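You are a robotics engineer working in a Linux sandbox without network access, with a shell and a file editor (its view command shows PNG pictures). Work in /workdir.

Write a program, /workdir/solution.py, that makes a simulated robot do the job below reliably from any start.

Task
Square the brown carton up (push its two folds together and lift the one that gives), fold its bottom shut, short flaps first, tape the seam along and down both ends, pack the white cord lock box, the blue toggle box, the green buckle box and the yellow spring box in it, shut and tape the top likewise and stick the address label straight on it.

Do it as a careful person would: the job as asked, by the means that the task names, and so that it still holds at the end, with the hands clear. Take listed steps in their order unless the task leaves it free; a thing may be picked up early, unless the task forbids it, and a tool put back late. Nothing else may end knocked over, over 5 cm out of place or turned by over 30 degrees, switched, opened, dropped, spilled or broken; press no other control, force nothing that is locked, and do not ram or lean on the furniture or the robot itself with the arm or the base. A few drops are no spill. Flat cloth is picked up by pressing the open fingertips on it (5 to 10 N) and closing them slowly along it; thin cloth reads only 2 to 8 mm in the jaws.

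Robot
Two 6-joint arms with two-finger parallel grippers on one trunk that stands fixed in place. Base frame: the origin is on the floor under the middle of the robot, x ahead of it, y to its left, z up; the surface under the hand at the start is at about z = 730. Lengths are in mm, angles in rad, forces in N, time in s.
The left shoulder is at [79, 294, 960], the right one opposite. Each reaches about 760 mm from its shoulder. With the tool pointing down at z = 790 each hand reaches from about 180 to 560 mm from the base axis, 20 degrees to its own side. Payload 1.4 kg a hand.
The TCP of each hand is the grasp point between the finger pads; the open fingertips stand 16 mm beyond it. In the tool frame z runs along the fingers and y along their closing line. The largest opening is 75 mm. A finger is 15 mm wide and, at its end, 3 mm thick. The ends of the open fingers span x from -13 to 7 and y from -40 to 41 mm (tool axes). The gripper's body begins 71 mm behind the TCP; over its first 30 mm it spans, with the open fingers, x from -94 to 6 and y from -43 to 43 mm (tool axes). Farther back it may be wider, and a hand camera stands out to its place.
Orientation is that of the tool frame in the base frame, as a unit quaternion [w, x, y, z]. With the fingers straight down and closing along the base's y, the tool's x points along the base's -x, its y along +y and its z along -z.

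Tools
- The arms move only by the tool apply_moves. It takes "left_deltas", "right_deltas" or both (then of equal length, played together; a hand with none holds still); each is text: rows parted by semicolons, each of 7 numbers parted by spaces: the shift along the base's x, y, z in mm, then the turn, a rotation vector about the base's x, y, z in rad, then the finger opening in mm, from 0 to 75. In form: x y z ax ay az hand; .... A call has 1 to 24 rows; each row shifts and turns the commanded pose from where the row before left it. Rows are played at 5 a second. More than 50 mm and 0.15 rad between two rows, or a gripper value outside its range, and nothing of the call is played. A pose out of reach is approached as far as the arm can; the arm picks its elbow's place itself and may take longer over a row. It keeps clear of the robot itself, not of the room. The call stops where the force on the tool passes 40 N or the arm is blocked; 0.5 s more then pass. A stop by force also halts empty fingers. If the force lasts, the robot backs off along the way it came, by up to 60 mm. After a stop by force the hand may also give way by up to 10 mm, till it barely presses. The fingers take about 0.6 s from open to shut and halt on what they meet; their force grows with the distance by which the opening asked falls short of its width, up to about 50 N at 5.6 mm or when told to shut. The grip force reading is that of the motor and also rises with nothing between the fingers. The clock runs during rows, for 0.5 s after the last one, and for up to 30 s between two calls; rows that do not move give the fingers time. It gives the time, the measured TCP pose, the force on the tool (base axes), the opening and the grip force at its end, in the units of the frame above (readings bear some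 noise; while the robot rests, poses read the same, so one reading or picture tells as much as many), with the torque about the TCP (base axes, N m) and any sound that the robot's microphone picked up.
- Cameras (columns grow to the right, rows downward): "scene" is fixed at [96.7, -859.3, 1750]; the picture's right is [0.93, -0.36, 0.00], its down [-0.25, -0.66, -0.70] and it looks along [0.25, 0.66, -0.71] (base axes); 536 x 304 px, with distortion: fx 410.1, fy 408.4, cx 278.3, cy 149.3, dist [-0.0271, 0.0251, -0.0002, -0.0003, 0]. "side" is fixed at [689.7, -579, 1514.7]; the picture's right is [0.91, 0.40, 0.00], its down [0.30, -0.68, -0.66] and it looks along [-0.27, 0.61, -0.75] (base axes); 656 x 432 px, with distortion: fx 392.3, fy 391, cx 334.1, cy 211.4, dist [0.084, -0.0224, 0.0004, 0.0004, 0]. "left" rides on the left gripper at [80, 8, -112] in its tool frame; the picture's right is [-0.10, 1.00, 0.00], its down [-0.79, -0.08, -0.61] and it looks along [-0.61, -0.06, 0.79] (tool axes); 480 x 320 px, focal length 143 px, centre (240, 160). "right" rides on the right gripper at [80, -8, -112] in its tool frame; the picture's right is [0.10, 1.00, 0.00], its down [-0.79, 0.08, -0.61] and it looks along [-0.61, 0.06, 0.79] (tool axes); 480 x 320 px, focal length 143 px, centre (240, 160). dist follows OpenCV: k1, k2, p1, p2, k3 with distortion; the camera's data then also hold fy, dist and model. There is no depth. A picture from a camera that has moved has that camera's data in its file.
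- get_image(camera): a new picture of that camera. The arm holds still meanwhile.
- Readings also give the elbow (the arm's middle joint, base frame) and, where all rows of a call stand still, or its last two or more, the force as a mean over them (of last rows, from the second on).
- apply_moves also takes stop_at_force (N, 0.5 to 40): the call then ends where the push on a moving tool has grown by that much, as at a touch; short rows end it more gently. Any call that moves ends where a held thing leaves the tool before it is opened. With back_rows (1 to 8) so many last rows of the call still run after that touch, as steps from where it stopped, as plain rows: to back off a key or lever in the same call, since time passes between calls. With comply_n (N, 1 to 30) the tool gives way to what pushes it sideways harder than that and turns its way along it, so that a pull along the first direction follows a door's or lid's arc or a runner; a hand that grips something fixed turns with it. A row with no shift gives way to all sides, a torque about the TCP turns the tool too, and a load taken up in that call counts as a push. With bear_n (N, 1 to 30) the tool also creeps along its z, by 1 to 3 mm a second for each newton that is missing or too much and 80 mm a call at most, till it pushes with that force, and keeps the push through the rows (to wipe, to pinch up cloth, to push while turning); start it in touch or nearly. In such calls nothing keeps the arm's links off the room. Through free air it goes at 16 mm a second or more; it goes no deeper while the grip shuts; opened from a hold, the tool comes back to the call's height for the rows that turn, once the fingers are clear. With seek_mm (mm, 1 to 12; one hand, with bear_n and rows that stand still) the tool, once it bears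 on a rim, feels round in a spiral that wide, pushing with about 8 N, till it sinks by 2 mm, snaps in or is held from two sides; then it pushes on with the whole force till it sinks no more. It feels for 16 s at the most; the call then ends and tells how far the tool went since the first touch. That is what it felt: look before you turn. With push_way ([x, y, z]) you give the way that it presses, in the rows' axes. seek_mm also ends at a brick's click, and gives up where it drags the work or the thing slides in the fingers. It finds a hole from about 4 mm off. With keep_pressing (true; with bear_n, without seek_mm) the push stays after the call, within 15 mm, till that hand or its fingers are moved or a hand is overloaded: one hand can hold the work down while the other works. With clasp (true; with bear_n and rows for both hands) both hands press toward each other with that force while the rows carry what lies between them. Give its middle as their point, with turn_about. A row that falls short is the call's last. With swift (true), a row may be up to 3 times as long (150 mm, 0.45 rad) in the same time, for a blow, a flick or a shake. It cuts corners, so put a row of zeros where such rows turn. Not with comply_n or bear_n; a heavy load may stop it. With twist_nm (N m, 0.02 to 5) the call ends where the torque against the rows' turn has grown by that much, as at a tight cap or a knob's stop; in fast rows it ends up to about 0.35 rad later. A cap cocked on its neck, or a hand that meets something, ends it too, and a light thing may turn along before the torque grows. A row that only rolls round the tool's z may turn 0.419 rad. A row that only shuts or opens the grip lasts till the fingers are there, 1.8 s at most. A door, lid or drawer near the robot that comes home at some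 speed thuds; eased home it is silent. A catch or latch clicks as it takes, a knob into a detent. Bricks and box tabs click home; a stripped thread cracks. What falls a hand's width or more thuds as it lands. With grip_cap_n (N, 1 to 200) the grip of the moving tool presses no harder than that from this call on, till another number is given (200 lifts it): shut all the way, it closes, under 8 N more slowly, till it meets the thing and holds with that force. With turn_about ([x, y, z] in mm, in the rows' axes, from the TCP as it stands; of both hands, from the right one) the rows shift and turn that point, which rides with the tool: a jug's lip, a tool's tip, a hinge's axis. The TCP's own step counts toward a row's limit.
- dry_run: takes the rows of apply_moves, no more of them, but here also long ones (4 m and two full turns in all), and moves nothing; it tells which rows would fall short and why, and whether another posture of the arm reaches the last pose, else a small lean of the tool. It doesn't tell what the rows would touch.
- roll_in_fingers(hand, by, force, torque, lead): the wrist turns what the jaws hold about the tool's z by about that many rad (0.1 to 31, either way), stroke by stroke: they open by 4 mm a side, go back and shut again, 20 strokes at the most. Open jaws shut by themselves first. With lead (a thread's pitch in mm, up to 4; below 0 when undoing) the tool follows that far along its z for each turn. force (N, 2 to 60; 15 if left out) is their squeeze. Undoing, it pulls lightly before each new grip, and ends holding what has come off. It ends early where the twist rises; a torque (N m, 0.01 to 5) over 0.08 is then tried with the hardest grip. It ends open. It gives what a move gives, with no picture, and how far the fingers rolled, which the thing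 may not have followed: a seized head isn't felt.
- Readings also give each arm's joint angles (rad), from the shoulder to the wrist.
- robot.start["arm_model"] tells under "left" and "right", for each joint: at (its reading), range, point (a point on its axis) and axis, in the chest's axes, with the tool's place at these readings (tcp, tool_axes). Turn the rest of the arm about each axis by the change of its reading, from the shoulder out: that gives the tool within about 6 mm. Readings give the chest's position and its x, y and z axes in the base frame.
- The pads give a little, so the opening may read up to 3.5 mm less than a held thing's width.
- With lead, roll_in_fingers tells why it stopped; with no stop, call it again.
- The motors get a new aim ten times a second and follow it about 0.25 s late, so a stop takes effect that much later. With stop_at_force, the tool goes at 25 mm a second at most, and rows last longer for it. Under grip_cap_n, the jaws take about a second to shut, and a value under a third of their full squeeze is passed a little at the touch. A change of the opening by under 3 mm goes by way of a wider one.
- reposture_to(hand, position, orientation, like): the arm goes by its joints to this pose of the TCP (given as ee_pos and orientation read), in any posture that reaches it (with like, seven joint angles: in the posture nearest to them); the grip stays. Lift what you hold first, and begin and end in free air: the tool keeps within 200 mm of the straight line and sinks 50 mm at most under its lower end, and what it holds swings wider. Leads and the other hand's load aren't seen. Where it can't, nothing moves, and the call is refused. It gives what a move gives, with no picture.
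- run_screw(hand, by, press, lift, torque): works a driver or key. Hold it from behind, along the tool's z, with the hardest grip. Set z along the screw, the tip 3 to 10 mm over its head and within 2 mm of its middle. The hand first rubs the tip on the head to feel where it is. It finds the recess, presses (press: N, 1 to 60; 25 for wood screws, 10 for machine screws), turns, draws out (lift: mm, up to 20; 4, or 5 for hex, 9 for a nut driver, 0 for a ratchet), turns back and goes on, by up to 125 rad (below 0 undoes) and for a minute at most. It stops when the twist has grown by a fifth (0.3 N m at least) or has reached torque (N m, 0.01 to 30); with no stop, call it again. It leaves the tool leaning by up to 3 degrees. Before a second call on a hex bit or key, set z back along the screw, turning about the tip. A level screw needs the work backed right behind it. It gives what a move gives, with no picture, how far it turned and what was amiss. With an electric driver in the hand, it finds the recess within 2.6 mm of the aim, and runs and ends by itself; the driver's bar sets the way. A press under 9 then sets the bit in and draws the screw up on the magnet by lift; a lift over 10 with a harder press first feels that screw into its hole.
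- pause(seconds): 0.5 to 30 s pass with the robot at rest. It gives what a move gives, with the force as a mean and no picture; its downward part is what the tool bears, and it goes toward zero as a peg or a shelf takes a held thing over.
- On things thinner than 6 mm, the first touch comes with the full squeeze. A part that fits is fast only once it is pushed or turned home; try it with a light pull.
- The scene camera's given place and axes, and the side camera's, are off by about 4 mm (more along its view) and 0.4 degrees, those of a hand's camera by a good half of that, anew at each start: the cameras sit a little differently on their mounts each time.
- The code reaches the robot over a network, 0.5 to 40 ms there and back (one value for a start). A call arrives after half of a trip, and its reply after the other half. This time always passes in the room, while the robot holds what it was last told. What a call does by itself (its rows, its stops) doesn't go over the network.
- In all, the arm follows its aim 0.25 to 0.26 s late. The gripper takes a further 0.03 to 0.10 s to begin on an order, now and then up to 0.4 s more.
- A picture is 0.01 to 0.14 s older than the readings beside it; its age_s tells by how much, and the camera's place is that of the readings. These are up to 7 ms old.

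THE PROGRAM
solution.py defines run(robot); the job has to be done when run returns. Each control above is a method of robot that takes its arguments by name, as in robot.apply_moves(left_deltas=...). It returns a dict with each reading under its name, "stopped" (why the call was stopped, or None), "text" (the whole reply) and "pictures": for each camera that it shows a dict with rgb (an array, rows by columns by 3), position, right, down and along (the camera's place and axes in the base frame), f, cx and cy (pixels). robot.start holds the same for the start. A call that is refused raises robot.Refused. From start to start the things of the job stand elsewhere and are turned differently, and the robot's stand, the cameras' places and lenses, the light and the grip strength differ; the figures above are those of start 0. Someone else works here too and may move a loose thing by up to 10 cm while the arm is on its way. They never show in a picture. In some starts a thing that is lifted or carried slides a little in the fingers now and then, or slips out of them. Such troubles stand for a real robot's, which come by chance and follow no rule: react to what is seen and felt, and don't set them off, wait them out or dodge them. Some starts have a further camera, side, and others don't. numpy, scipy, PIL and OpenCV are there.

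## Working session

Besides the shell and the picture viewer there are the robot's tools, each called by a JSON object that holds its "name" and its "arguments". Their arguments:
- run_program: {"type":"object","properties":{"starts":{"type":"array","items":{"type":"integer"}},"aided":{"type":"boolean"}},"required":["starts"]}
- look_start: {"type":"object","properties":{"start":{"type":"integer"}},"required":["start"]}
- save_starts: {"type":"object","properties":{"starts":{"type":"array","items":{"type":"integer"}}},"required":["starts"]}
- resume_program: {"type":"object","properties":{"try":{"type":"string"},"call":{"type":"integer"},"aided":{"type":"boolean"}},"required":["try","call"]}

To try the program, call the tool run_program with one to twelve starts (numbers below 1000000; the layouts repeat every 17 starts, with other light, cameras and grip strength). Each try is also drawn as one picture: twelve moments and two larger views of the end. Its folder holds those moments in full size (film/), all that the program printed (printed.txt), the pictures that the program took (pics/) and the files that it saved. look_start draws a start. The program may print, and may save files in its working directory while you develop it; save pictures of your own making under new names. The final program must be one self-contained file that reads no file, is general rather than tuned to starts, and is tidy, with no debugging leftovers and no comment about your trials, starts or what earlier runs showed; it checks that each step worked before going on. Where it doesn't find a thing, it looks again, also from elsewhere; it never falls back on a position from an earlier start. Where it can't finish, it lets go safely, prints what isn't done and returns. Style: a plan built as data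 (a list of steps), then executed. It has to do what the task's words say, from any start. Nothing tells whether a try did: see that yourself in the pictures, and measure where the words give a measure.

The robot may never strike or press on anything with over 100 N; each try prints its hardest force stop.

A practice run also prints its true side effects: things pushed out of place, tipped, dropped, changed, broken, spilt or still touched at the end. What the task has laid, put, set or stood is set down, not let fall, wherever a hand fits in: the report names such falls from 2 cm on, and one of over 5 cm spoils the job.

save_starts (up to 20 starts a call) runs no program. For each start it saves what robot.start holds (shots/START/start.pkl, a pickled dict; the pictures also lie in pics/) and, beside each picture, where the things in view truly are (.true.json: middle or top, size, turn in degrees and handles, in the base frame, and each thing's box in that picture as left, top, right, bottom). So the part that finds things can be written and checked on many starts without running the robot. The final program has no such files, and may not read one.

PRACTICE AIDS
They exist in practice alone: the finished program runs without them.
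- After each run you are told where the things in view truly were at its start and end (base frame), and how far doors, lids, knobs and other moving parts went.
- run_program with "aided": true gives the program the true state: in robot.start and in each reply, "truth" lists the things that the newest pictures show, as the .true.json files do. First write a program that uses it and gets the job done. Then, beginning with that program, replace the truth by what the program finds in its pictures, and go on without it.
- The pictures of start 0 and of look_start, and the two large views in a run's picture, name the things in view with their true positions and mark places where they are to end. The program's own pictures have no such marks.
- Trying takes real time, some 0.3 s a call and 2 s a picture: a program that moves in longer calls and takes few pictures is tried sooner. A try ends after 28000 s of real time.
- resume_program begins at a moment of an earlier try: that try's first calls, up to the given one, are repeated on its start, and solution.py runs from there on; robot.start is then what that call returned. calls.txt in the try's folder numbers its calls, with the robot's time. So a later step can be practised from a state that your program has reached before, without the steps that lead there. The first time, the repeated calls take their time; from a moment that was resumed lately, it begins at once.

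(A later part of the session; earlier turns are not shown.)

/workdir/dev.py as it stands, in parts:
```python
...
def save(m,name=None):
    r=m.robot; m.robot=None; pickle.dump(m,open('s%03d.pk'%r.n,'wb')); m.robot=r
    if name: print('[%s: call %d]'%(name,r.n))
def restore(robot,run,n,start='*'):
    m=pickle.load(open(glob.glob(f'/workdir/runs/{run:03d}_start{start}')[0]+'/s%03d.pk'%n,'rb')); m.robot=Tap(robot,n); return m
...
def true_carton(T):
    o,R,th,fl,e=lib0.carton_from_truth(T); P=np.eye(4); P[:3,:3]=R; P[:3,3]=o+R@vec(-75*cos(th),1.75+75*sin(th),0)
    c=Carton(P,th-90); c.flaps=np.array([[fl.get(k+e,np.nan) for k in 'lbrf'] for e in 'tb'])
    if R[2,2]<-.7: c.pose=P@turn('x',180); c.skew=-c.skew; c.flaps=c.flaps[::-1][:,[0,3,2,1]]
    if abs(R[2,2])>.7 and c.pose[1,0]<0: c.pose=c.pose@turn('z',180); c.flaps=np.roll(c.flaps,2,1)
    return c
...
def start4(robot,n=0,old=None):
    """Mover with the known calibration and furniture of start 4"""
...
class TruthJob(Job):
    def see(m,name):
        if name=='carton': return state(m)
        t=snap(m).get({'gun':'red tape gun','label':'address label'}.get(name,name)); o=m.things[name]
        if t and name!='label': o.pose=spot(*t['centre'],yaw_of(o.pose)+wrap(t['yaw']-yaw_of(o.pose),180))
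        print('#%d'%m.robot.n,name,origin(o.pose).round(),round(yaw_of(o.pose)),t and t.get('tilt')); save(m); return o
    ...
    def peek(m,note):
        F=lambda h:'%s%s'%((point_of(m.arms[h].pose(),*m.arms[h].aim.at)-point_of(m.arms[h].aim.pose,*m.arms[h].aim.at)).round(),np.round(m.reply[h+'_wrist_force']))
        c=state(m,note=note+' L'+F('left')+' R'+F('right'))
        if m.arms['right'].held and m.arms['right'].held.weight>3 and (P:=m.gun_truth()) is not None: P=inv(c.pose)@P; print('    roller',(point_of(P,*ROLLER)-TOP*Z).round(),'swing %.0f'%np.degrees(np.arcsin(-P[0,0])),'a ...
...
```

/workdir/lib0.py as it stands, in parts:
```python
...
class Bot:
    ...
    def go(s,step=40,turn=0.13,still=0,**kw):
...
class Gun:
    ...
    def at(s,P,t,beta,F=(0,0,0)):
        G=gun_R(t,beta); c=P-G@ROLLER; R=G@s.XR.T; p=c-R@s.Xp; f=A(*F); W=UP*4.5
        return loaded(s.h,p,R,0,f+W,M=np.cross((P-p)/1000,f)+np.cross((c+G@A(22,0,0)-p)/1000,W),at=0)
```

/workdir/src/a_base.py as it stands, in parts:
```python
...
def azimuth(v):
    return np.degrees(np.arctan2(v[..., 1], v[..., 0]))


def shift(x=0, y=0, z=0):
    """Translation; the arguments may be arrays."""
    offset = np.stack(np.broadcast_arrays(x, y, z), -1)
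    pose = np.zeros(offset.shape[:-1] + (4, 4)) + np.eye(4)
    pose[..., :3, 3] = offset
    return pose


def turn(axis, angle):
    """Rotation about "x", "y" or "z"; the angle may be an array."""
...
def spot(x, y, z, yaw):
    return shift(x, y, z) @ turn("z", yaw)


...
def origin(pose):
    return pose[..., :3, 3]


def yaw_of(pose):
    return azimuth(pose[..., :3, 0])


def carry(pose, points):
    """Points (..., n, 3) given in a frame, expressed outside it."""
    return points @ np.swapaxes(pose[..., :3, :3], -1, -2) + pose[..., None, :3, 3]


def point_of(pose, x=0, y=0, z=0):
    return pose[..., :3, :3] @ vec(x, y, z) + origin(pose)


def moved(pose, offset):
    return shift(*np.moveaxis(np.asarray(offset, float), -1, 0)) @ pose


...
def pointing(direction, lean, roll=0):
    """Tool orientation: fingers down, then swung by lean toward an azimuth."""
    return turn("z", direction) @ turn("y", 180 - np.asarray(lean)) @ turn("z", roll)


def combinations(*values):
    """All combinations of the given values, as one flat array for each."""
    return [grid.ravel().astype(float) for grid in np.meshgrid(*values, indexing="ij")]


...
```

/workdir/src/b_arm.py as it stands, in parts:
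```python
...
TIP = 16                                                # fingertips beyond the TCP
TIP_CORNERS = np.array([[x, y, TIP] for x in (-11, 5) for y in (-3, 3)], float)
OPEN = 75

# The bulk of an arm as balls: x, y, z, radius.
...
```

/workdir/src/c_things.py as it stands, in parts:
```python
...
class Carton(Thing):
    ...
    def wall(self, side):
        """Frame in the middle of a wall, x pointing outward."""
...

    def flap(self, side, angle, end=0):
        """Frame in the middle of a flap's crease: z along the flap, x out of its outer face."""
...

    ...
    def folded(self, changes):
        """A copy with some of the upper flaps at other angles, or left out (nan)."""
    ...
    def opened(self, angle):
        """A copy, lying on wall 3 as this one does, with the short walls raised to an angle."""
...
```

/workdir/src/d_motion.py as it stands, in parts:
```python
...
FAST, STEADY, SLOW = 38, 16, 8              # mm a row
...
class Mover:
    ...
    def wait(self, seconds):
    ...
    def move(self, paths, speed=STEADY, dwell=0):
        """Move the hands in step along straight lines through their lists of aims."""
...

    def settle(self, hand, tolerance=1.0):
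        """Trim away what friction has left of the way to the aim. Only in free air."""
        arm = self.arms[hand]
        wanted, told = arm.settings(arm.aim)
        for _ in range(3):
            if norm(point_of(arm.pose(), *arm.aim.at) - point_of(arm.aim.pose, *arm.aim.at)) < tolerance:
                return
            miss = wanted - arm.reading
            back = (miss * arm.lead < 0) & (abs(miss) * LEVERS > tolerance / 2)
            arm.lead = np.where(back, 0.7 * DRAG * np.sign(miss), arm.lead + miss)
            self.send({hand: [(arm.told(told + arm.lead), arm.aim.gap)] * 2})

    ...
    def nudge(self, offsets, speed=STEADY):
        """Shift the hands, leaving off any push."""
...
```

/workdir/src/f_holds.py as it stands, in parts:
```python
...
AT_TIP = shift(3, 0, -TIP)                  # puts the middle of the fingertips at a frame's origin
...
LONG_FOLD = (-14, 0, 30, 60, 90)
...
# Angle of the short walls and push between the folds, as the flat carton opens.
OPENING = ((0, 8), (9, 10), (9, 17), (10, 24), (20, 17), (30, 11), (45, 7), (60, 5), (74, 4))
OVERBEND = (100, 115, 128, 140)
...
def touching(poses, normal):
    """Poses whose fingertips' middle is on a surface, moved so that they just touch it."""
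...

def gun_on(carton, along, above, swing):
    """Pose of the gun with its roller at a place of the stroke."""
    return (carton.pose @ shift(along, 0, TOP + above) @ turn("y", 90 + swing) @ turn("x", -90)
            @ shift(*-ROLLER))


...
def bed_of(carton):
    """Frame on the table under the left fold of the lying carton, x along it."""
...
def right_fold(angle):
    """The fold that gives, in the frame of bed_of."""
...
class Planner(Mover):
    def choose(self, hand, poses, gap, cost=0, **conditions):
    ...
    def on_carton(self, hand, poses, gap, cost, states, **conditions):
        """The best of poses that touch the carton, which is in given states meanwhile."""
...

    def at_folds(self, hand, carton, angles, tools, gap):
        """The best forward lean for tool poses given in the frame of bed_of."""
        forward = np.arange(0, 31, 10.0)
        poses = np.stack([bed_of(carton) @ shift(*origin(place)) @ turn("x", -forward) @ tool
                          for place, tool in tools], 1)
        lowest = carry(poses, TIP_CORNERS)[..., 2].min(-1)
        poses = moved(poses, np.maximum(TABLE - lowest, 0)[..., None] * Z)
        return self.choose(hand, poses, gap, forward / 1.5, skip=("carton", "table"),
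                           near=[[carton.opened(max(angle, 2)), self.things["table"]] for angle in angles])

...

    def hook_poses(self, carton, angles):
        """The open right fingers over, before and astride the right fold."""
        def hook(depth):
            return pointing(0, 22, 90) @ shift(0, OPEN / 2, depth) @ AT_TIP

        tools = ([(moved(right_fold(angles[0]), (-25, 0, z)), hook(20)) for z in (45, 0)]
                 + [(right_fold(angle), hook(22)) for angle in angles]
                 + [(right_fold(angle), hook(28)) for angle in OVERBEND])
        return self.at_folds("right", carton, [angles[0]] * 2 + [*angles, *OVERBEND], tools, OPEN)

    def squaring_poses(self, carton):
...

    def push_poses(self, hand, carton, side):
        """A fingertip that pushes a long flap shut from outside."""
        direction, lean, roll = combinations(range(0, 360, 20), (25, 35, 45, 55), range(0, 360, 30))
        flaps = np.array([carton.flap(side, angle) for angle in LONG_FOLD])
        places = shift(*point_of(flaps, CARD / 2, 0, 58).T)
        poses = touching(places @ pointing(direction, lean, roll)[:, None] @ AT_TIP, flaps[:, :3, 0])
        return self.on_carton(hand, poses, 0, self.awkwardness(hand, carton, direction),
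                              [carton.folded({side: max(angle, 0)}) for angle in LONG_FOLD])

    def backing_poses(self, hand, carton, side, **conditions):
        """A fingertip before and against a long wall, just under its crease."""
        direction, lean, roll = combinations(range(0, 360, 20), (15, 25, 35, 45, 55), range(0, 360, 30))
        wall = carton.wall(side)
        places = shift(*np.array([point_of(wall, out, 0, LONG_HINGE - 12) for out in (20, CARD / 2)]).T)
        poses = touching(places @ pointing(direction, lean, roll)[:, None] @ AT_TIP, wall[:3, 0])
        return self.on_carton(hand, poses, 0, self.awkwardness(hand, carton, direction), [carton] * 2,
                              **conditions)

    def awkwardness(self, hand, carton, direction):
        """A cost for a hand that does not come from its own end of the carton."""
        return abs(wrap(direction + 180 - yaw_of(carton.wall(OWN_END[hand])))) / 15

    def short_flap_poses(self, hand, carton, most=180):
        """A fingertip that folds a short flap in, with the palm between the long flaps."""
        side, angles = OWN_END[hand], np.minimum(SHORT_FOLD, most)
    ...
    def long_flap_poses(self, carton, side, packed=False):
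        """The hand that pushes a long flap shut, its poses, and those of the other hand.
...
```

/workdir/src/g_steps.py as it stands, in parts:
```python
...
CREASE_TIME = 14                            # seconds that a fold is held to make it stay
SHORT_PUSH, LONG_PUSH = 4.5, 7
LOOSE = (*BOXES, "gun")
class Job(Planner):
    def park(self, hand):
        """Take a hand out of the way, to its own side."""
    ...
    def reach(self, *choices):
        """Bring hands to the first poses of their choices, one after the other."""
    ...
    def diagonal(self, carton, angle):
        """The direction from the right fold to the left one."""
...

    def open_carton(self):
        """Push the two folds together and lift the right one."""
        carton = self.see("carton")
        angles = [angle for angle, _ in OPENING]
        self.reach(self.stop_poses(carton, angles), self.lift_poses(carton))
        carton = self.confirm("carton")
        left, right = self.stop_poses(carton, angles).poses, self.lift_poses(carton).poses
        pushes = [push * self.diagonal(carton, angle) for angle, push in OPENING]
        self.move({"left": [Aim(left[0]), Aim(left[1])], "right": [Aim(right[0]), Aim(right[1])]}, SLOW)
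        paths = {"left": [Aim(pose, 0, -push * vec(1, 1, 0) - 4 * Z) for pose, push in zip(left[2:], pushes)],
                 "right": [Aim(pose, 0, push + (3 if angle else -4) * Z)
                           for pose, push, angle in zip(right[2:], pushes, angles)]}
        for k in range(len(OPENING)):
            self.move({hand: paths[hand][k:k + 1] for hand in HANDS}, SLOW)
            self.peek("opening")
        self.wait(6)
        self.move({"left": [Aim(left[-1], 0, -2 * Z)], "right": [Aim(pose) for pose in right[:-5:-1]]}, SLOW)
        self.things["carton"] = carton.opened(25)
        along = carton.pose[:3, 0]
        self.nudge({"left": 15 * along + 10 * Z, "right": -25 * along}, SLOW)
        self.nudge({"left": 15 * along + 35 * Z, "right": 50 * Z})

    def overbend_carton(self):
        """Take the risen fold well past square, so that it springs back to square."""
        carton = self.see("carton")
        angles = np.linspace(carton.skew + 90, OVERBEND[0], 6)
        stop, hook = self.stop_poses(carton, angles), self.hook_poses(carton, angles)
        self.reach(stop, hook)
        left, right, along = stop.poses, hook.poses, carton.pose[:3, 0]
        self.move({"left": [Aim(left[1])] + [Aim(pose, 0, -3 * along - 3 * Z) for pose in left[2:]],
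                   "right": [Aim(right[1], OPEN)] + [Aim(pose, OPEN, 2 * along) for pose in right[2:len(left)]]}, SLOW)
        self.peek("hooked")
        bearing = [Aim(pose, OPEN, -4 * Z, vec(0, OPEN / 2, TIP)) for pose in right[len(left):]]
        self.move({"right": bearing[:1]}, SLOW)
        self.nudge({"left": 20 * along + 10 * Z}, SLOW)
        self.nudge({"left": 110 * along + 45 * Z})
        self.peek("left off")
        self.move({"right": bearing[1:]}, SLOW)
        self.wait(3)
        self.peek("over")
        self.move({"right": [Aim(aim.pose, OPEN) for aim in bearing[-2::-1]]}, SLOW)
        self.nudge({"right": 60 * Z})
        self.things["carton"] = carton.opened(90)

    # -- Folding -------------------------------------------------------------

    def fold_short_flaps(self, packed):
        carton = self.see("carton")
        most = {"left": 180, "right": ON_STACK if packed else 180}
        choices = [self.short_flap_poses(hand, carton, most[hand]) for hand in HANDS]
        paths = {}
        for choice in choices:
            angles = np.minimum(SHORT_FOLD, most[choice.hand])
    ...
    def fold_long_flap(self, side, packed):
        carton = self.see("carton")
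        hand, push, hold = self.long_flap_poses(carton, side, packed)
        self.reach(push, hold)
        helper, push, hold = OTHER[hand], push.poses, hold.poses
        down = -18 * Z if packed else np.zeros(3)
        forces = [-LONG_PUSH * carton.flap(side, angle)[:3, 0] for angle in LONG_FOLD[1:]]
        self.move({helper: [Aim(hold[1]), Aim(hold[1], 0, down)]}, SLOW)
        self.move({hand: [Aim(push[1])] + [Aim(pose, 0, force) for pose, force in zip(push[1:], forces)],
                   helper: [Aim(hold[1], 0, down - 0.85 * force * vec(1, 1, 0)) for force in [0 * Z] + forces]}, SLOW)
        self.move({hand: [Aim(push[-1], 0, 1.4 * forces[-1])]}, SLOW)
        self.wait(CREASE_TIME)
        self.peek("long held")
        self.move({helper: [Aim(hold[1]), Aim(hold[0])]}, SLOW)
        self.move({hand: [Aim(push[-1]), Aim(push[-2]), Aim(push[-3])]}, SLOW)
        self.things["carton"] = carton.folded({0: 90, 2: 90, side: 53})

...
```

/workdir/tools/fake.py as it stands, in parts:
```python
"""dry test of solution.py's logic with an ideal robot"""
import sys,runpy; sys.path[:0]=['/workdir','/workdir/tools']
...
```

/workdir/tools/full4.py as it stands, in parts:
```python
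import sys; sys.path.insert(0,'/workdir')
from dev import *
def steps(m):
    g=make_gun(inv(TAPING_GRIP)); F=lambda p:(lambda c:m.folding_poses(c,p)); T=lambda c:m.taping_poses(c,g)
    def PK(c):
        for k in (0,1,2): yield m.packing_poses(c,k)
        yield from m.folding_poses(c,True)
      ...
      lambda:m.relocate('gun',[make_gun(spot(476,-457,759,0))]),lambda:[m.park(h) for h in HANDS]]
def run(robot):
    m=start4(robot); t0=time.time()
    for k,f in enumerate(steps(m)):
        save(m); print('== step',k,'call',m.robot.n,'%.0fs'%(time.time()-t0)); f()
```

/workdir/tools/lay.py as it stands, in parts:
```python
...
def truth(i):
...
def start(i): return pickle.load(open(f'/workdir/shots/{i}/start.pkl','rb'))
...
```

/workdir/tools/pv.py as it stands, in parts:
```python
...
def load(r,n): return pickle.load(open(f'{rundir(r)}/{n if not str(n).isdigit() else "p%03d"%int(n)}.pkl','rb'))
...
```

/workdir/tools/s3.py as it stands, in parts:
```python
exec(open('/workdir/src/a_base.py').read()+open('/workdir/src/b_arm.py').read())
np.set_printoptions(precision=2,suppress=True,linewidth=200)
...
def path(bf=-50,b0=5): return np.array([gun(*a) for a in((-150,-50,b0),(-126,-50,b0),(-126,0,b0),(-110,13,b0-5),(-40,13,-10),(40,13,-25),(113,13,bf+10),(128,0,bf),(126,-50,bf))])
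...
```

```bash
cd /workdir; python - <<'EOF'
p='src/f_holds.py'; s=open(p).read()
s=s.replace('''OPENING = ((0, 8), (9, 10), (9, 17), (10, 24), (20, 17), (30, 11), (45, 7), (60, 5), (74, 4))''',
'''OPENING = ((0, 7), (6, 10), (6, 16), (6, 22), (7, 28), (17, 20), (30, 11), (45, 7), (60, 5), (74, 4))
STOP_GAP = 7                                # the left fingers stand this far from their fold''')
old=s[s.index('    def at_folds'):s.index('    def hook_poses')]
new='''    def at_folds(self, hand, carton, angles, tools, gap, above=0):
        """The best forward lean for tool poses given in the frame of bed_of."""
        forward = np.arange(0, 31, 10.0)
        poses = np.stack([bed_of(carton) @ shift(STOP_GAP) @ shift(*origin(place)) @ turn("x", -forward) @ tool
                          for place, tool in tools], 1)
        lowest = carry(poses, TIP_CORNERS)[..., 2].min(-1)
        poses = moved(poses, np.maximum(TABLE + above - lowest, 0)[..., None] * Z)
        return self.choose(hand, poses, gap, forward / 1.5, skip=("carton", "table"),
                           near=[[carton.opened(max(angle, 2)), self.things["table"]] for angle in angles])

    def stop_poses(self, carton, angles):
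        """The left fingers over and on the table beside the left fold, as the walls rise."""
        stations = [(45, angles[0])] + [(0, angle) for angle in angles]
        tools = [(shift(2.5, 0, z), pointing(0, -max(31, angle - 52), 90) @ AT_TIP) for z, angle in stations]
        return self.at_folds("left", carton, [angle for _, angle in stations], tools, 0)

    def lift_poses(self, carton):
        """The shut right fingers over, before and against the right fold, as it rises.

        They lean over the carton: it opens only if they bear on the upper edge of the fold.
        """
        angles = [angle for angle, _ in OPENING]
        tools = [(right_fold(angle), pointing(0, -10 - angle / 18, 90)
                  @ shift(0, -3, np.interp(angle, (0, 10, 60), (0, 5, 20))) @ AT_TIP) for angle in angles]
        before = [(moved(tools[0][0], (-22, 0, z)), tools[0][1]) for z in (45, 0)]
        return self.at_folds("right", carton, [0, 0] + angles, before + tools, 0, above=1)

'''
s=s.replace(old,new)
s=s.replace("(moved(right_fold(angles[0]), (-25, 0, z))","(moved(right_fold(angles[0]), (-30, 0, z))")
open(p,'w').write(s)
p='src/g_steps.py'; s=open(p).read()
old=s[s.index('    def open_carton'):s.index('    # -- Folding')]
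new='''    def open_carton(self):
        """Push the two folds together and lift the right one."""
        carton = self.see("carton")
        angles = [angle for angle, _ in OPENING]
        self.reach(self.stop_poses(carton, angles), self.lift_poses(carton))
        carton = self.confirm("carton")
        left, right = self.stop_poses(carton, angles).poses, self.lift_poses(carton).poses
        pushes = [push * self.diagonal(carton, angle) for angle, push in OPENING]
        paths = {"left": [Aim(pose, 0, -0.8 * push * vec(1, 1, 0) - 6 * Z) for pose, push in zip(left[1:], pushes)],
                 "right": [Aim(pose, 0, push + min(angle / 6, 3) * Z)
                           for pose, push, angle in zip(right[2:], pushes, angles)]}
        self.set_stop(left, [Aim(pose) for pose in right[:2]])
        for k in range(len(OPENING)):
            self.move({hand: paths[hand][k:k + 1] for hand in HANDS}, SLOW, dwell=2)
            self.peek("opening")
            gave = self.lag("right") @ carton.pose[:3, 0] < 22
            if not gave:
                break
        self.wait(6)
        self.move({"left": [Aim(left[k + 1], 0, -3 * Z)],
                   "right": [Aim(pose) for pose in right[k + 2:-5 if gave else 1:-1]]}, SLOW)
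        self.things["carton"] = carton.opened(25 if gave else 2)
        along = carton.pose[:3, 0]
        self.nudge({"left": 10 * along + 15 * Z, "right": -25 * along}, SLOW)
        self.nudge({"left": 30 * Z, "right": 50 * Z})

    def set_stop(self, poses, right):
        """Stand the left fingers on the table, while the right hand goes through some aims."""
        self.move({"left": [Aim(poses[0]), Aim(moved(poses[1], 20 * Z))], "right": right[:1]}, SLOW, dwell=1)
        self.settle("left")
        self.move({"left": [Aim(poses[1]), Aim(poses[1], 0, -6 * Z)], "right": right[1:]}, SLOW, dwell=1)

    def overbend_carton(self):
        """Take the risen fold well past square, so that it springs back to square."""
        carton = self.see("carton")
        angles = np.linspace(carton.skew + 90, OVERBEND[0], 6)
        stop, hook = self.stop_poses(carton, angles), self.hook_poses(carton, angles)
        self.reach(stop, hook)
        left, right, along = stop.poses, hook.poses, carton.pose[:3, 0]
        self.set_stop(left, [Aim(pose, OPEN) for pose in right[:2]])
        self.move({"left": [Aim(pose, 0, -3 * along - 5 * Z) for pose in left[1:]],
                   "right": [Aim(pose, OPEN, 2 * along) for pose in right[2:-len(OVERBEND)]]}, SLOW)
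        self.peek("hooked")
        bearing = [Aim(pose, OPEN, -4 * Z, vec(0, OPEN / 2, TIP)) for pose in right[-len(OVERBEND):]]
        self.move({"right": bearing[:1], "left": [Aim(left[-1])]}, SLOW)
        self.nudge({"left": 25 * along + 15 * Z}, SLOW)
        self.things["carton"] = carton.opened(OVERBEND[0])
        self.park("left")
        self.peek("left off")
        self.move({"right": bearing[1:]}, SLOW)
        self.wait(3)
        self.peek("over")
        self.move({"right": [Aim(aim.pose, OPEN) for aim in bearing[-2::-1]]}, SLOW)
        self.nudge({"right": 60 * Z})
        self.things["carton"] = carton.opened(90)

'''
s=s.replace(old,new)
open(p,'w').write(s)
p='src/d_motion.py'; s=open(p).read()
s=s.replace('''    def settle(self''','''    def lag(self, hand):
        """From the working point of a hand to where it is meant to be."""
        arm = self.arms[hand]
        return point_of(arm.aim.pose, *arm.aim.at) - point_of(arm.pose(), *arm.aim.at)

    def settle(self''')
s=s.replace("if norm(point_of(arm.pose(), *arm.aim.at) - point_of(arm.aim.pose, *arm.aim.at)) < tolerance:","if norm(self.lag(hand)) < tolerance:")
open(p,'w').write(s)
s=open('tools/full4.py').read()
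s=s[:s.index('def run(robot)')]+'''def go(m,first=0,last=99):
    t0=time.time()
    for k,f in enumerate(steps(m)):
        if first<=k<=last: save(m); print('== step',k,'call',m.robot.n,'%.0fs'%(time.time()-t0)); f()
    save(m,'end')
'''
open('tools/full4.py','w').write(s)
open('solution.py','w').write('''import sys; sys.path.insert(0,'/workdir')
from dev import *
from full4 import go
def run(robot):
    go(restore(robot,61,36),2)
''')
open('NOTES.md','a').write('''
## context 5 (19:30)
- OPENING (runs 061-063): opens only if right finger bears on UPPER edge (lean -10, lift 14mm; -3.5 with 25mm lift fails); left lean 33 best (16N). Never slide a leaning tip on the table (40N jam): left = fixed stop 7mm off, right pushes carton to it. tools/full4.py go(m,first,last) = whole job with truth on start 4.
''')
EOF
sed -i "s/^runpy.run_path.*/import full4; full4.save=lambda *a:0; full4.go(start4(R))/" tools/fake.py; python tools/fake.py 2>&1 | tail -3
```

```text
  File "/workdir/src/g_steps.py", line 147, in place_carton
    raise Trouble("no place to work on the carton")
core.Trouble: no place to work on the carton
```

{"name": "resume_program", "arguments": {"try": "061_start4", "call": 36, "aided": true}}

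```text
start 4: the program crashed; ended at 90 s after 35 calls; force stops 0; side effects: none; picture: runs/064_start4/film.png
truly, at the start (base frame, mm): white cord lock box middle [525.0, 378.0, 748.0], turned 149.0 degrees; brown carton inside top [408.0, 23.0, 808.0], turned -90.0 degrees; blue toggle box middle [325.0, 371.0, 748.0], turned -108.0 degrees; green buckle box middle [616.0, 167.0, 748.0], turned -173.0 degrees; yellow spring box middle [493.0, 209.0, 748.0], turned 143.0 degrees; address label middle [643.0, -357.0, 805.0], turned -90.0 degrees; brown carton back bottom flap middle [364.0, -127.0, 741.0], turned to 0.0 degrees (shut 90.0, open 0.0); brown carton left bottom flap middle [368.0, 58.0, 738.0], turned to 0.0 degrees (shut 90.0, open 0.0); brown carton front bottom flap middle [364.0, 23.0, 732.0], turned to 0.0 degrees (shut 90.0, open 0.0); brown carton right bottom flap middle [368.0, -162.0, 734.0], turned to -0.0 degrees (shut 90.0, open 0.0); brown carton left wall middle [448.0, 58.0, 738.0], turned to 2.0 degrees (shut 90.0, open 0.0); brown carton back wall middle [448.0, -127.0, 741.0], turned to 178.0 degrees (shut 90.0, open 0.0); brown carton right wall middle [448.0, -162.0, 734.0], turned to 2.0 degrees (shut 90.0, open 0.0); brown carton left top flap middle [528.0, 58.0, 738.0], turned to 0.0 degrees (shut 90.0, open 0.0); brown carton front top flap middle [532.0, 23.0, 732.0], turned to 0.0 degrees (shut 90.0, open 0.0); brown carton back top flap middle [532.0, -127.0, 741.0], turned to 0.0 degrees (shut 90.0, open 0.0)
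truly, at the end (base frame, mm): brown carton middle [452.0, 34.0, 732.0], turned -90.0 degrees; white cord lock box middle [525.0, 378.0, 748.0], turned 149.0 degrees; blue toggle box middle [325.0, 371.0, 748.0], turned -108.0 degrees; green buckle box middle [420.0, 308.0, 748.0], turned 180.0 degrees; yellow spring box middle [540.0, 219.0, 748.0], turned 180.0 degrees; address label middle [643.0, -357.0, 805.0], turned -90.0 degrees; brown carton left wall middle [452.0, 78.0, 770.0], turned to 27.9 degrees (shut 90.0, open 0.0); brown carton left bottom flap middle [372.0, 78.0, 770.0], turned to 0.0 degrees (shut 90.0, open 0.0); brown carton left top flap middle [531.0, 79.0, 770.0], turned to 0.0 degrees (shut 90.0, open 0.0); brown carton right wall middle [452.0, -143.0, 767.0], turned to 27.9 degrees (shut 90.0, open 0.0); brown carton back wall middle [452.0, -99.0, 806.0], turned to 152.1 degrees (shut 90.0, open 0.0); brown carton right bottom flap middle [372.0, -143.0, 767.0], turned to -0.0 degrees (shut 90.0, open 0.0); brown carton front bottom flap middle [368.0, 34.0, 732.0], turned to 0.0 degrees (shut 90.0, open 0.0); brown carton right top flap middle [532.0, -143.0, 767.0], turned to -0.0 degrees (shut 90.0, open 0.0); brown carton front top flap middle [535.0, 34.0, 732.0], turned to 0.0 degrees (shut 90.0, open 0.0); brown carton back bottom flap middle [368.0, -99.0, 806.0], turned to 0.0 degrees (shut 90.0, open 0.0)
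truly, parts that move: brown carton back bottom flap turns from 90 (shut) to 0 (open) degrees: 0 at the start, 0 to 0 on the way, 0 at the end; brown carton left bottom flap turns from 90 (shut) to 0 (open) degrees: 0 at the start, 0 to 0 on the way, 0 at the end; brown carton front bottom flap turns from 90 (shut) to 0 (open) degrees: 0 at the start, 0 to 0 on the way, 0 at the end; brown carton right bottom flap turns from 90 (shut) to 0 (open) degrees: -0 at the start, -0 to -0 on the way, -0 at the end; brown carton left wall turns from 90 (shut) to 0 (open) degrees: 2 at the start, 2 to 72.9 on the way, 27.9 at the end; brown carton back wall turns from 90 (shut) to 0 (open) degrees: 178 at the start, 107.1 to 178 on the way, 152.1 at the end; brown carton right wall turns from 90 (shut) to 0 (open) degrees: 2 at the start, 2 to 72.9 on the way, 27.9 at the end; brown carton left top flap turns from 90 (shut) to 0 (open) degrees: 0 at the start, 0 to 0 on the way, 0 at the end
== step 2 call 36 0s
#37  c [448. -52. 736.] yaw 90 skew -88 [ 0. nan nan  0.]
#41  c [448. -52. 736.] yaw 90 skew -88 [ 0. nan -0. nan]
#48 opening L[ 2.  1. -0.][-0.  5.  7.] R[-1. -0. -1.][-1. -7.  1.] c [449. -43. 737.] yaw 90 skew -88 [ 0.  0. -0. nan]
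#50 opening L[ 2.  0. -0.][-1. 10.  7.] R[-3.  1. -5.][  0. -10.  -1.] c [448. -43. 740.] yaw 90 skew -88 [ 0. nan -0. nan]
#52 opening L[ 2.  0. -1.][-0. 13.  7.] R[-2.  1. -2.][ -0. -17.   0.] c [449. -43. 741.] yaw 90 skew -88 [ 0. nan -0. nan]
#54 opening L[ 3.  3. -1.][-1. 20.  7.] R[-3.  3. -2.][ -0. -21.   0.] c [449. -40. 741.] yaw 90 skew -84 [ 0. nan -0. nan]
#56 opening L[ 3.  3. -1.][ 1. 25.  7.] R[-3.  3. -2.][ -1. -27.   1.] c [449. -40. 742.] yaw 90 skew -83 [ 0. nan -0. nan]
#58 opening L[ 4.  4. -1.][ 0. 17.  8.] R[0. 6. 4.][ -2. -19.   4.] c [452. -36. 757.] yaw 90 skew -72 [ 0. nan -0. nan]
#60 opening L[ 4.  3. -0.][-0.  9.  7.] R[6. 9. 7.][-0. -8.  3.] c [455. -29. 773.] yaw 91 skew -59 [ 0. nan -0. nan]
#62 opening L[ 4.  2. -0.][-0.  7.  8.] R[6. 9. 7.][ 0. -5.  3.] c [455. -19. 787.] yaw 92 skew -45 [ 0. nan -0. nan]
#64 opening L[4. 2. 0.][-1.  5.  9.] R[4. 7. 9.][-2. -4.  2.] c [456.  -6. 798.] yaw 92 skew -31 [ 0. nan -0. nan]
#66 opening L[4. 2. 0.][-1.  4.  8.] R[4. 5. 9.][-2. -3.  1.] c [455.  10. 806.] yaw 92 skew -17 [ 0. nan -0. nan]
== step 3 call 70 81s
#71  c [452. -32. 769.] yaw 90 skew -62 [ 0. nan -0.  0.]
Traceback (most recent call last):
  File "solution.py", line 5, in run
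    go(restore(robot,61,36),2)
    ~~^^^^^^^^^^^^^^^^^^^^^^^^
  File "/workdir/tools/full4.py", line 30, in go
    if first<=k<=last: save(m); print('== step',k,'call',m.robot.n,'%.0fs'%(time.time()-t0)); f()
                                                                                              ~^^
  File "/workdir/src/g_steps.py", line 230, in overbend_carton
    self.reach(stop, hook)
    ~~~~~~~~~~^^^^^^^^^^^^
  File "/workdir/src/g_steps.py", line 28, in reach
    raise Trouble("no room for the hands")
core.Trouble: no room for the hands
```

```bash
cd /workdir; cat > tools/s10.py <<'EOF'
import sys; sys.path[:0]=['/workdir','/workdir/tools']
from dev import *
from lay import start,truth
class R: start=start(4); Refused=Exception
m=start4(R); c=true_carton(truth(4)); c.flaps[:]=0; m.things['carton']=c
m.ignored=LOOSE
for x in (360,420,480):
    print(x,[[int(k.merit) for k in m.squaring_poses(c.at(spot(x,y,0,0)@inv(shift(448,-52))@c.pose))] for y in (-250,-200,-150,-100,-50,0)])
for a in (0,30,60,85,90,95,100): print(a,m.stop_poses(c,(a,)).merit)
EOF
python tools/s10.py
```

```text
360 [[30, 30, -12], [30, 30, -12], [30, 30, -12], [29, 30, -12], [29, 30, -12], [29, 30, -12]]
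420 [[30, 30, -12], [30, 30, -12], [23, 30, -12], [29, 30, -12], [29, 30, -12], [27, 30, -17]]
480 [[24, 28, -17], [24, 30, -12], [24, 28, -12], [27, 30, -17], [25, 30, -25], [25, 30, -33]]
0 30.0
30 30.0
60 30.0
85 30.0
90 30.0
95 30.0
100 30.0
```

```bash
cd /workdir; python - <<'EOF'
p='src/f_holds.py'; s=open(p).read()
s=s.replace('''        forward = np.arange(0, 31, 10.0)
        poses = np.stack([bed_of(carton) @ shift(STOP_GAP) @ shift(''','''        forward, carton = np.arange(0, 31, 10.0), carton.at(carton.pose @ shift(STOP_GAP))
        poses = np.stack([bed_of(carton) @ shift(''')
open(p,'w').write(s)
EOF
python tools/s10.py | head -3; python tools/fake.py 2>&1 | tail -3; sed -i 's/61,36),2/64,70),3/' solution.py
```

```text
360 [[30, 30, 17], [30, 30, 17], [30, 30, 17], [29, 30, 17], [29, 30, 17], [29, 30, 16]]
420 [[30, 30, 17], [30, 30, 17], [23, 30, 17], [29, 30, 17], [29, 30, 7], [27, 30, 6]]
480 [[24, 28, 12], [24, 30, 12], [24, 28, 12], [27, 30, 12], [25, 30, 7], [25, 30, 0]]
   gun [ 360. -480.  759.] 75 t=750
   gun [ 476. -457.  759.] 0 t=770
== step 27 call 277 19s
```

{"name": "resume_program", "arguments": {"try": "064_start4", "call": 70, "aided": true}}

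```text
start 4: the program crashed; ended at 467 s after 151 calls; force stops 0; side effects: none; picture: runs/065_start4/film.png
truly, at the start (base frame, mm): white cord lock box middle [525.0, 378.0, 748.0], turned 149.0 degrees; brown carton inside top [408.0, 23.0, 808.0], turned -90.0 degrees; blue toggle box middle [325.0, 371.0, 748.0], turned -108.0 degrees; green buckle box middle [616.0, 167.0, 748.0], turned -173.0 degrees; yellow spring box middle [493.0, 209.0, 748.0], turned 143.0 degrees; address label middle [643.0, -357.0, 805.0], turned -90.0 degrees; brown carton back bottom flap middle [364.0, -127.0, 741.0], turned to 0.0 degrees (shut 90.0, open 0.0); brown carton left bottom flap middle [368.0, 58.0, 738.0], turned to 0.0 degrees (shut 90.0, open 0.0); brown carton front bottom flap middle [364.0, 23.0, 732.0], turned to 0.0 degrees (shut 90.0, open 0.0); brown carton right bottom flap middle [368.0, -162.0, 734.0], turned to -0.0 degrees (shut 90.0, open 0.0); brown carton left wall middle [448.0, 58.0, 738.0], turned to 2.0 degrees (shut 90.0, open 0.0); brown carton back wall middle [448.0, -127.0, 741.0], turned to 178.0 degrees (shut 90.0, open 0.0); brown carton right wall middle [448.0, -162.0, 734.0], turned to 2.0 degrees (shut 90.0, open 0.0); brown carton left top flap middle [528.0, 58.0, 738.0], turned to 0.0 degrees (shut 90.0, open 0.0); brown carton front top flap middle [532.0, 23.0, 732.0], turned to 0.0 degrees (shut 90.0, open 0.0); brown carton back top flap middle [532.0, -127.0, 741.0], turned to 0.0 degrees (shut 90.0, open 0.0)
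truly, at the end (base frame, mm): brown carton middle [457.0, 55.0, 859.0], turned -97.0 degrees; white cord lock box middle [525.0, 378.0, 748.0], turned 149.0 degrees; blue toggle box middle [325.0, 371.0, 748.0], turned -108.0 degrees; green buckle box middle [420.0, 308.0, 748.0], turned 180.0 degrees; yellow spring box middle [543.0, 232.0, 748.0], turned 178.0 degrees; address label middle [643.0, -357.0, 805.0], turned -90.0 degrees; brown carton left top flap middle [361.0, 175.0, 878.0], turned to 1.0 degrees (shut 90.0, open 0.0); brown carton left wall middle [408.0, 170.0, 814.0], turned to 87.7 degrees (shut 90.0, open 0.0); brown carton right wall middle [382.0, -52.0, 814.0], turned to 87.7 degrees (shut 90.0, open 0.0); brown carton right top flap middle [335.0, -46.0, 879.0], turned to -0.0 degrees (shut 90.0, open 0.0); brown carton front top flap middle [407.0, 61.0, 927.0], turned to 1.1 degrees (shut 90.0, open 0.0); brown carton front bottom flap middle [503.0, 49.0, 790.0], turned to 5.4 degrees (shut 90.0, open 0.0); brown carton back top flap middle [284.0, 70.0, 837.0], turned to 1.2 degrees (shut 90.0, open 0.0); brown carton back wall middle [333.0, 64.0, 769.0], turned to 92.3 degrees (shut 90.0, open 0.0); brown carton back bottom flap middle [398.0, 56.0, 732.0], turned to 53.7 degrees (shut 90.0, open 0.0); red tape gun middle [362.0, -474.0, 759.0], turned 75.0 degrees
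truly, parts that move: brown carton back bottom flap turns from 90 (shut) to 0 (open) degrees: 0 at the start, 0 to 90.9 on the way, 53.7 at the end; brown carton left bottom flap turns from 90 (shut) to 0 (open) degrees: 0 at the start, 0 to 164.2 on the way, 97.1 at the end; brown carton front bottom flap turns from 90 (shut) to 0 (open) degrees: 0 at the start, -0.3 to 18.3 on the way, 5.4 at the end; brown carton right bottom flap turns from 90 (shut) to 0 (open) degrees: -0 at the start, -0 to 163.6 on the way, 96.8 at the end; brown carton left wall turns from 90 (shut) to 0 (open) degrees: 2 at the start, 2 to 135 on the way, 87.7 at the end; brown carton back wall turns from 90 (shut) to 0 (open) degrees: 178 at the start, 45 to 178 on the way, 92.3 at the end; brown carton right wall turns from 90 (shut) to 0 (open) degrees: 2 at the start, 2 to 135 on the way, 87.7 at the end; brown carton left top flap turns from 90 (shut) to 0 (open) degrees: 0 at the start, 0 to 1.3 on the way, 1 at the end
  99.  91.]
    roller [-35.   2.  11.] swing 5 axis [-4. 57. -0.]
#182 stroke L[-1. -2. -3.][ 0. -1. 21.] R[-1.  3.  3.][-3.  3. -3.] c [419. -11. 851.] yaw 136 skew -2 [104.   5.  99.  91.]
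    roller [127.  -3.  -8.] swing 45 axis [-1. 57. -1.]
#184 stroke L[-1. -2. -3.][ 0.  0. 21.] R[-2. -0. -4.][-2.  2. -3.] c [419. -11. 851.] yaw 136 skew -2 [104.   5.  99.  91.]
    roller [126.   2. -55.] swing 47 axis [-1. 57. -0.]
#186 stroke L[-1. -2. -3.][-0. -0. 21.] R[-5.  2. -3.][-3.  4. -5.] c [420. -11. 851.] yaw 136 skew -2 [104.   5.  99.  91.]
    roller [129.   0. -53.] swing 34 axis [-2. 57. -0.]
#188 stroke L[-1. -2. -2.][-0. -0. 21.] R[-0.  0.  3.][-0. -2. -4.] c [420. -11. 851.] yaw 136 skew -2 [104.   5.  99.  91.]
    roller [146.  -1. -32.] swing 37 axis [-1. 57. -1.]
== step 11 call 197 555s
#198  c [416. -17. 851.] yaw 137 skew -0 [100.   5.  nan  54.]
#202  c [416. -17. 851.] yaw 137 skew -0 [100.   5.  99.  54.]
== step 12 call 205 588s
#206  c [429. -21. 851.] yaw 90 skew 3 [100.   5.  99.  54.]
#209  c [429. -21. 851.] yaw 90 skew 3 [100.   5.  99.  54.]
== step 13 call 212 622s
#213  c [420. -21. 808.] yaw 89 skew -3 [ 1. nan -0.  1.]
#216  c [420. -21. 808.] yaw 89 skew -3 [ 1. nan -0.  1.]
== step 14 call 219 656s
#220  c [395.  59. 814.] yaw 83 skew -2 [ 1.  1. -0.  1.] tilt 36
#221 white cord lock box [525. 378. 748.] -31 0
Traceback (most recent call last):
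  File "solution.py", line 5, in run
    go(restore(robot,64,70),3)
    ~~^^^^^^^^^^^^^^^^^^^^^^^^
  File "/workdir/tools/full4.py", line 30, in go
    if first<=k<=last: save(m); print('== step',k,'call',m.robot.n,'%.0fs'%(time.time()-t0)); f()
                                                                                              ~^^
  File "/workdir/tools/full4.py", line 22, in <lambda>
    *[lambda b=b:m.pack(b) for b in BOXES],
                 ~~~~~~^^^
  File "/workdir/src/g_steps.py", line 333, in pack
    self.lay_ready(name)
    ~~~~~~~~~~~~~~^^^^^^
  File "/workdir/src/g_steps.py", line 101, in lay_ready
    self.relocate(name, self.handy_places(name))
    ~~~~~~~~~~~~~^^^^^^^^^^^^^^^^^^^^^^^^^^^^^^^
  File "/workdir/src/g_steps.py", line 80, in relocate
    raise Trouble(f"no place for the {name}")
core.Trouble: no place for the white cord lock box
```

```bash
cd /workdir; sed -n 1,42p runs/065_start4/printed.txt | cut -c1-160
```

```text
== step 3 call 70 0s
#71  c [452. -32. 769.] yaw 90 skew -62 [ 0. nan -0.  0.]
#81 hooked L[-2. -1. -1.][-1.  1.  4.] R[-2.  1.  2.][-2. -2. -1.] c [452.  60. 810.] yaw 91 skew 15 [ 0.  0. -0. nan]
#85 left off L[-0. -1. -1.][ 2. -1.  1.] R[ 0. -5. -6.][ 0. -0.  5.] c [452.  58. 806.] yaw 91 skew 16 [nan  0. -0.  0.]
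#88 over L[-1. -1. -2.][ 0.  1. -1.] R[  3. -20.  10.][-1. -5.  9.] c [458. 114. 786.] yaw 90 skew 45 [nan  0. -0.  0.]
== step 4 call 90 58s
#91  c [456.  64. 809.] yaw 89 skew 0 [nan  0. -0. nan]
#95  c [456.  64. 809.] yaw 89 skew -0 [ 1. nan -0. nan]
== step 5 call 98 92s
#99  c [455. -47. 851.] yaw 92 skew -1 [ 0.  0. -0. nan]
#104 short held L[-1.  6. -0.][ 1. -5.  4.] R[-2. -3.  0.][-0.  6.  4.] c [455. -46. 851.] yaw 92 skew -0 [164.   0. 164.  nan]
== step 6 call 105 138s
#106  c [455. -47. 851.] yaw 92 skew -0 [100.   0. 100.  -0.]
#115 long held L[-4. -4. -4.][-0. -0.  0.] R[ 5. -4. -2.][ 4. -0.  7.] c [452. -47. 851.] yaw 94 skew 3 [100.  -0. 100.  90.]
== step 7 call 117 192s
#118  c [451. -47. 851.] yaw 94 skew 3 [100.  -0. 100.  53.]
#125 long held L[-48.   8. -21.][-7. -1. 10.] R[25. -9.  2.][ 4.  0. -3.] c [471. -46. 851.] yaw 83 skew -2 [100.  18.  99.  53.]
== step 8 call 127 244s
#128  c [462. -48. 864.] yaw 84 skew -0 [99.  9. 99. 52.] tilt 11
#133  c [465. -32. 851.] yaw 71 skew 2 [99.  9. 99. 52.]
== step 9 call 136 281s
#137 gun [ 476. -457.  759.] 0 None
#139 gun [ 476. -457.  759.] 0 0
#150 gun [ 362. -476.  759.] 75 0
#153 gun [ 362. -476.  759.] 75 0
== step 10 call 160 344s
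#161  c [421. -13. 851.] yaw 137 skew -2 [99.  9. nan 52.]
#166  c [423. -10. 851.] yaw 137 skew -2 [99.  6. 99. 91.]
in hand (np.float64(5.471200604051955), np.float64(0.649318804627475))
#174 tacked L[ -1.  12. -11.][ 1. -1. 23.] R[-0.  1.  0.][ 2. -0.  1.] c [423.  -7. 851.] yaw 136 skew -2 [105.   5.  99.  91.]
    roller [-35.   2.  11.] swing 5 axis [-4. 57. -0.]
#182 stroke L[-1. -2. -3.][ 0. -1. 21.] R[-1.  3.  3.][-3.  3. -3.] c [419. -11. 851.] yaw 136 skew -2 [104.   5.  99.  91.]
    roller [127.  -3.  -8.] swing 45 axis [-1. 57. -1.]
#184 stroke L[-1. -2. -3.][ 0.  0. 21.] R[-2. -0. -4.][-2.  2. -3.] c [419. -11. 851.] yaw 136 skew -2 [104.   5.  99.  91.]
    roller [126.   2. -55.] swing 47 axis [-1. 57. -0.]
#186 stroke L[-1. -2. -3.][-0. -0. 21.] R[-5.  2. -3.][-3.  4. -5.] c [420. -11. 851.] yaw 136 skew -2 [104.   5.  99.  91.]
    roller [129.   0. -53.] swing 34 axis [-2. 57. -0.]
#188 stroke L[-1. -2. -2.][-0. -0. 21.] R[-0.  0.  3.][-0. -2. -4.] c [420. -11. 851.] yaw 136 skew -2 [104.   5.  99.  91.]
    roller [146.  -1. -32.] swing 37 axis [-1. 57. -1.]
== step 11 call 197 555s
#198  c [416. -17. 851.] yaw 137 skew -0 [100.   5.  nan  54.]
#202  c [416. -17. 851.] yaw 137 skew -0 [100.   5.  99.  54.]
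```

```bash
cd /workdir; python tools/pv.py 65 3 440 230 452,-47,900 115 118 125; cat > tools/s10.py <<'EOF'
import sys; sys.path[:0]=['/workdir','/workdir/tools']
from dev import *
def desc(P,c):
    L=inv(c.pose)@P; z=L[:3,2]; d=azimuth(z); lean=np.degrees(np.arccos(-z[2])); r=yaw_of(inv(pointing(d,lean))@L)
    return 'dir %.0f lean %.0f roll %.0f tip %s'%(d,lean,r,point_of(L,-3,0,16))
m=pickle.load(open('runs/065_start4/s118.pk','rb')); c=m.things['carton']
for side,cc in ((FAR,c.folded({FAR:0})),(NEAR,c)):
    h,p,b=m.long_flap_poses(cc,side); print(h,p.merit,desc(p.poses[1],c),b.merit,desc(b.poses[1],c))
EOF
python tools/s10.py; grep -n "long\|flap" runs/054_start4/solution.py | cut -c1-220 | head; sed -n 1,16p runs/054_start4/printed.txt | cut -c1-170
```

```text
right 19.56823182106018 dir -34 lean 35 roll -60 tip [ -3.4 -84.7 103.5] 30.0 dir -154 lean 55 roll 90 tip [ 3.4 86.4 33.5]
left 30.0 dir -174 lean 25 roll 60 tip [  3.4  86.7 103.5] 7.425266734265574 dir -34 lean 35 roll 60 tip [ -3.4 -86.   33.5]
6:    m.fold_short_flaps(False); m.fold_long_flap(FAR,False); m.fold_long_flap(NEAR,False); m.see_carton(); print(time.time()-t0)
#62  c [449. -37. 851.] yaw 83 skew -8 [ 0.  0. -0.  0.]
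23.238185167312622
#70  c [434. -88. 851.] yaw 88 skew -8 [ 0.  0. -0. nan]
#75 short held L[-2.  2.  3.][ 0. -5.  2.] R[ 3. -7. -1.][1. 4. 5.] c [434. -93. 851.] yaw 88 skew -3 [162.  -2. 165.  nan]
#77  c [434. -92. 851.] yaw 88 skew -2 [ 98.  -1. 100.  -1.]
#86 long held L[-3. -2. -1.][-2.  1.  1.] R[ 8. -5. -2.][ 3. -0.  5.] c [432. -93. 851.] yaw 91 skew 1 [ 98.  -1. 100.  90.]
#88  c [430. -91. 851.] yaw 91 skew 1 [ 98.  -1. 100.  53.]
#96 long held L[-11.  -4.  -1.][-2.  1. 12.] R[-3. -1. -3.][ 1. -0.  0.] c [422. -94. 851.] yaw 96 skew 3 [ 98.  90. 100.  53.]
#98  c [430. -94. 851.] yaw 97 skew 3 [ 98.  53. 100.  53.]
182.09603190422058
#99  c [430. -94. 851.] yaw 97 skew 3 [ 98.  53. 100.  53.]
#106  c [431. -44. 851.] yaw 134 skew 3 [ 98.  53. 100.  53.]
214.22894549369812
[[   0.3   -1.     0.   383. ]
 [   1.     0.3    0.  -430. ]
 [   0.     0.     1.   759. ]
```

View /workdir/v/m.png

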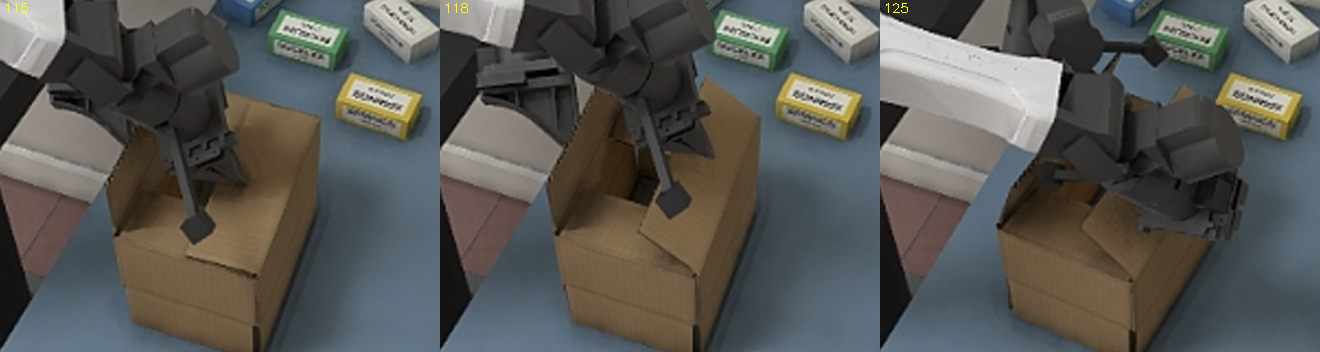

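```bash
cd /workdir; python - <<'EOF'
p='src/b_arm.py'; s=open(p).read()
s=s.replace('''OPEN = 75
''','''SHUT_FINGERS = np.array([[x, side * np.interp(z, (-42, -15, TIP), (20, 8, 3)), z]
                         for z in range(TIP, -41, -4) for side in (-1, 1)
                         for x in (6, np.interp(z, (-40, 0, TIP), (-58, -18, -12)))])
OPEN = 75
''')
open(p,'w').write(s)
p='src/f_holds.py'; s=open(p).read()
s=s.replace('''def gun_on(''','''def against(poses, plate, height):
    """Poses moved along x of a plate, which ends at some z, till the shut fingers just touch it."""
    points = carry(inv(plate) @ poses, SHUT_FINGERS)
    depth = -np.where(points[..., 2] < height, points[..., 0], 0).min(-1)
    return moved(poses, depth[..., None] * plate[..., :3, 0])


def gun_on(''')
old=s[s.index('    def push_poses'):s.index('    def awkwardness')]
new='''    def push_poses(self, hand, carton, side):
        """Fingers that push a long flap shut from outside.

        They lean over its edge, so that from the start they bear down and cannot tip the carton.
        """
        direction, lean, roll = combinations(range(0, 360, 20), (15, 25, 35, 45, 55), range(0, 360, 30))
        flaps = np.array([carton.flap(side, angle) @ shift(CARD / 2) for angle in LONG_FOLD])
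        tips = touching(shift(*point_of(flaps, z=54).T) @ pointing(direction, lean, roll)[:, None] @ AT_TIP,
                        flaps[:, :3, 0])
        poses = against(tips, flaps, FLAP)
        overhang = norm(origin(poses - tips)[:, 1], axis=-1)
        fit = (overhang > 8) & (overhang < 22)
        return self.on_carton(hand, poses[fit], 0, self.awkwardness(hand, carton, direction[fit]),
                              [carton.folded({side: max(angle, 0)}) for angle in LONG_FOLD])

    def backing_poses(self, hand, carton, side, **conditions):
        """A fingertip before and against a long wall, just under its crease."""
        direction, lean, roll = combinations(range(0, 360, 20), (15, 25, 35, 45, 55), range(0, 360, 30))
        walls = carton.wall(side) @ shift(vec(20, CARD / 2), 0, LONG_HINGE - 14)
        poses = against(shift(*origin(walls).T) @ pointing(direction, lean, roll)[:, None] @ AT_TIP, walls, 14)
        return self.on_carton(hand, poses, 0, self.awkwardness(hand, carton, direction), [carton] * 2,
                              **conditions)

'''
s=s.replace(old,new)
open(p,'w').write(s)
p='src/g_steps.py'; s=open(p).read()
s=s.replace("carton.flap(side, angle)[:3, 0] for angle in LONG_FOLD[1:]]","carton.flap(side, max(angle, 25))[:3, 0] for angle in LONG_FOLD[1:]]").replace("SHORT_PUSH, LONG_PUSH = 4.5, 7","SHORT_PUSH, LONG_PUSH = 4.5, 7.5")
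open(p,'w').write(s)
EOF
python tools/s10.py;  python tools/fake.py 2>&1 | grep -v "^==" | tail -22; sed -i 's/64,70),3/65,117),7/' solution.py
```

```text
right 10.68852055896317 dir -34 lean 35 roll -60 tip [ -3.4 -99.2  99.5] 30.0 dir -154 lean 55 roll 60 tip [ 3.4 86.3 31.5]
right 25.356284260749817 dir -14 lean 25 roll 60 tip [ 3.4 96.2 99.5] 13.58495716427749 dir -154 lean 45 roll -60 tip [ -3.4 -94.   31.5]
   carton [448.  23. 809.] 89 t=114
   carton [380. -50. 852.] 100 t=134
   gun [ 476. -457.  759.] 0 t=206
   gun [ 360. -480.  759.] 75 t=229
   carton [440. -25. 852.] 140 t=246
   carton [430. -20. 852.] 89 t=357
   carton [420. -20. 809.] 90 t=373
   carton [440.  60. 777.] 90 t=390
   white cord lock box [525. 378. 748.] -31 t=390
   carton [440.  60. 777.] 90 t=422
   blue toggle box [325. 371. 748.] 72 t=422
   carton [440.  60. 777.] 90 t=448
   green buckle box [420. 310. 748.] 0 t=448
   carton [440.  60. 777.] 90 t=471
   yellow spring box [330. 220. 748.] -40 t=471
   carton [440.  60. 777.] 90 t=496
   gun [ 360. -480.  759.] 75 t=567
   carton [470.   5. 777.] 132 t=582
   carton [450.   0. 777.] 90 t=692
   label [ 643. -357.  805.] 0 t=692
   gun [ 360. -480.  759.] 75 t=745
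   gun [ 476. -457.  759.] 0 t=765
```

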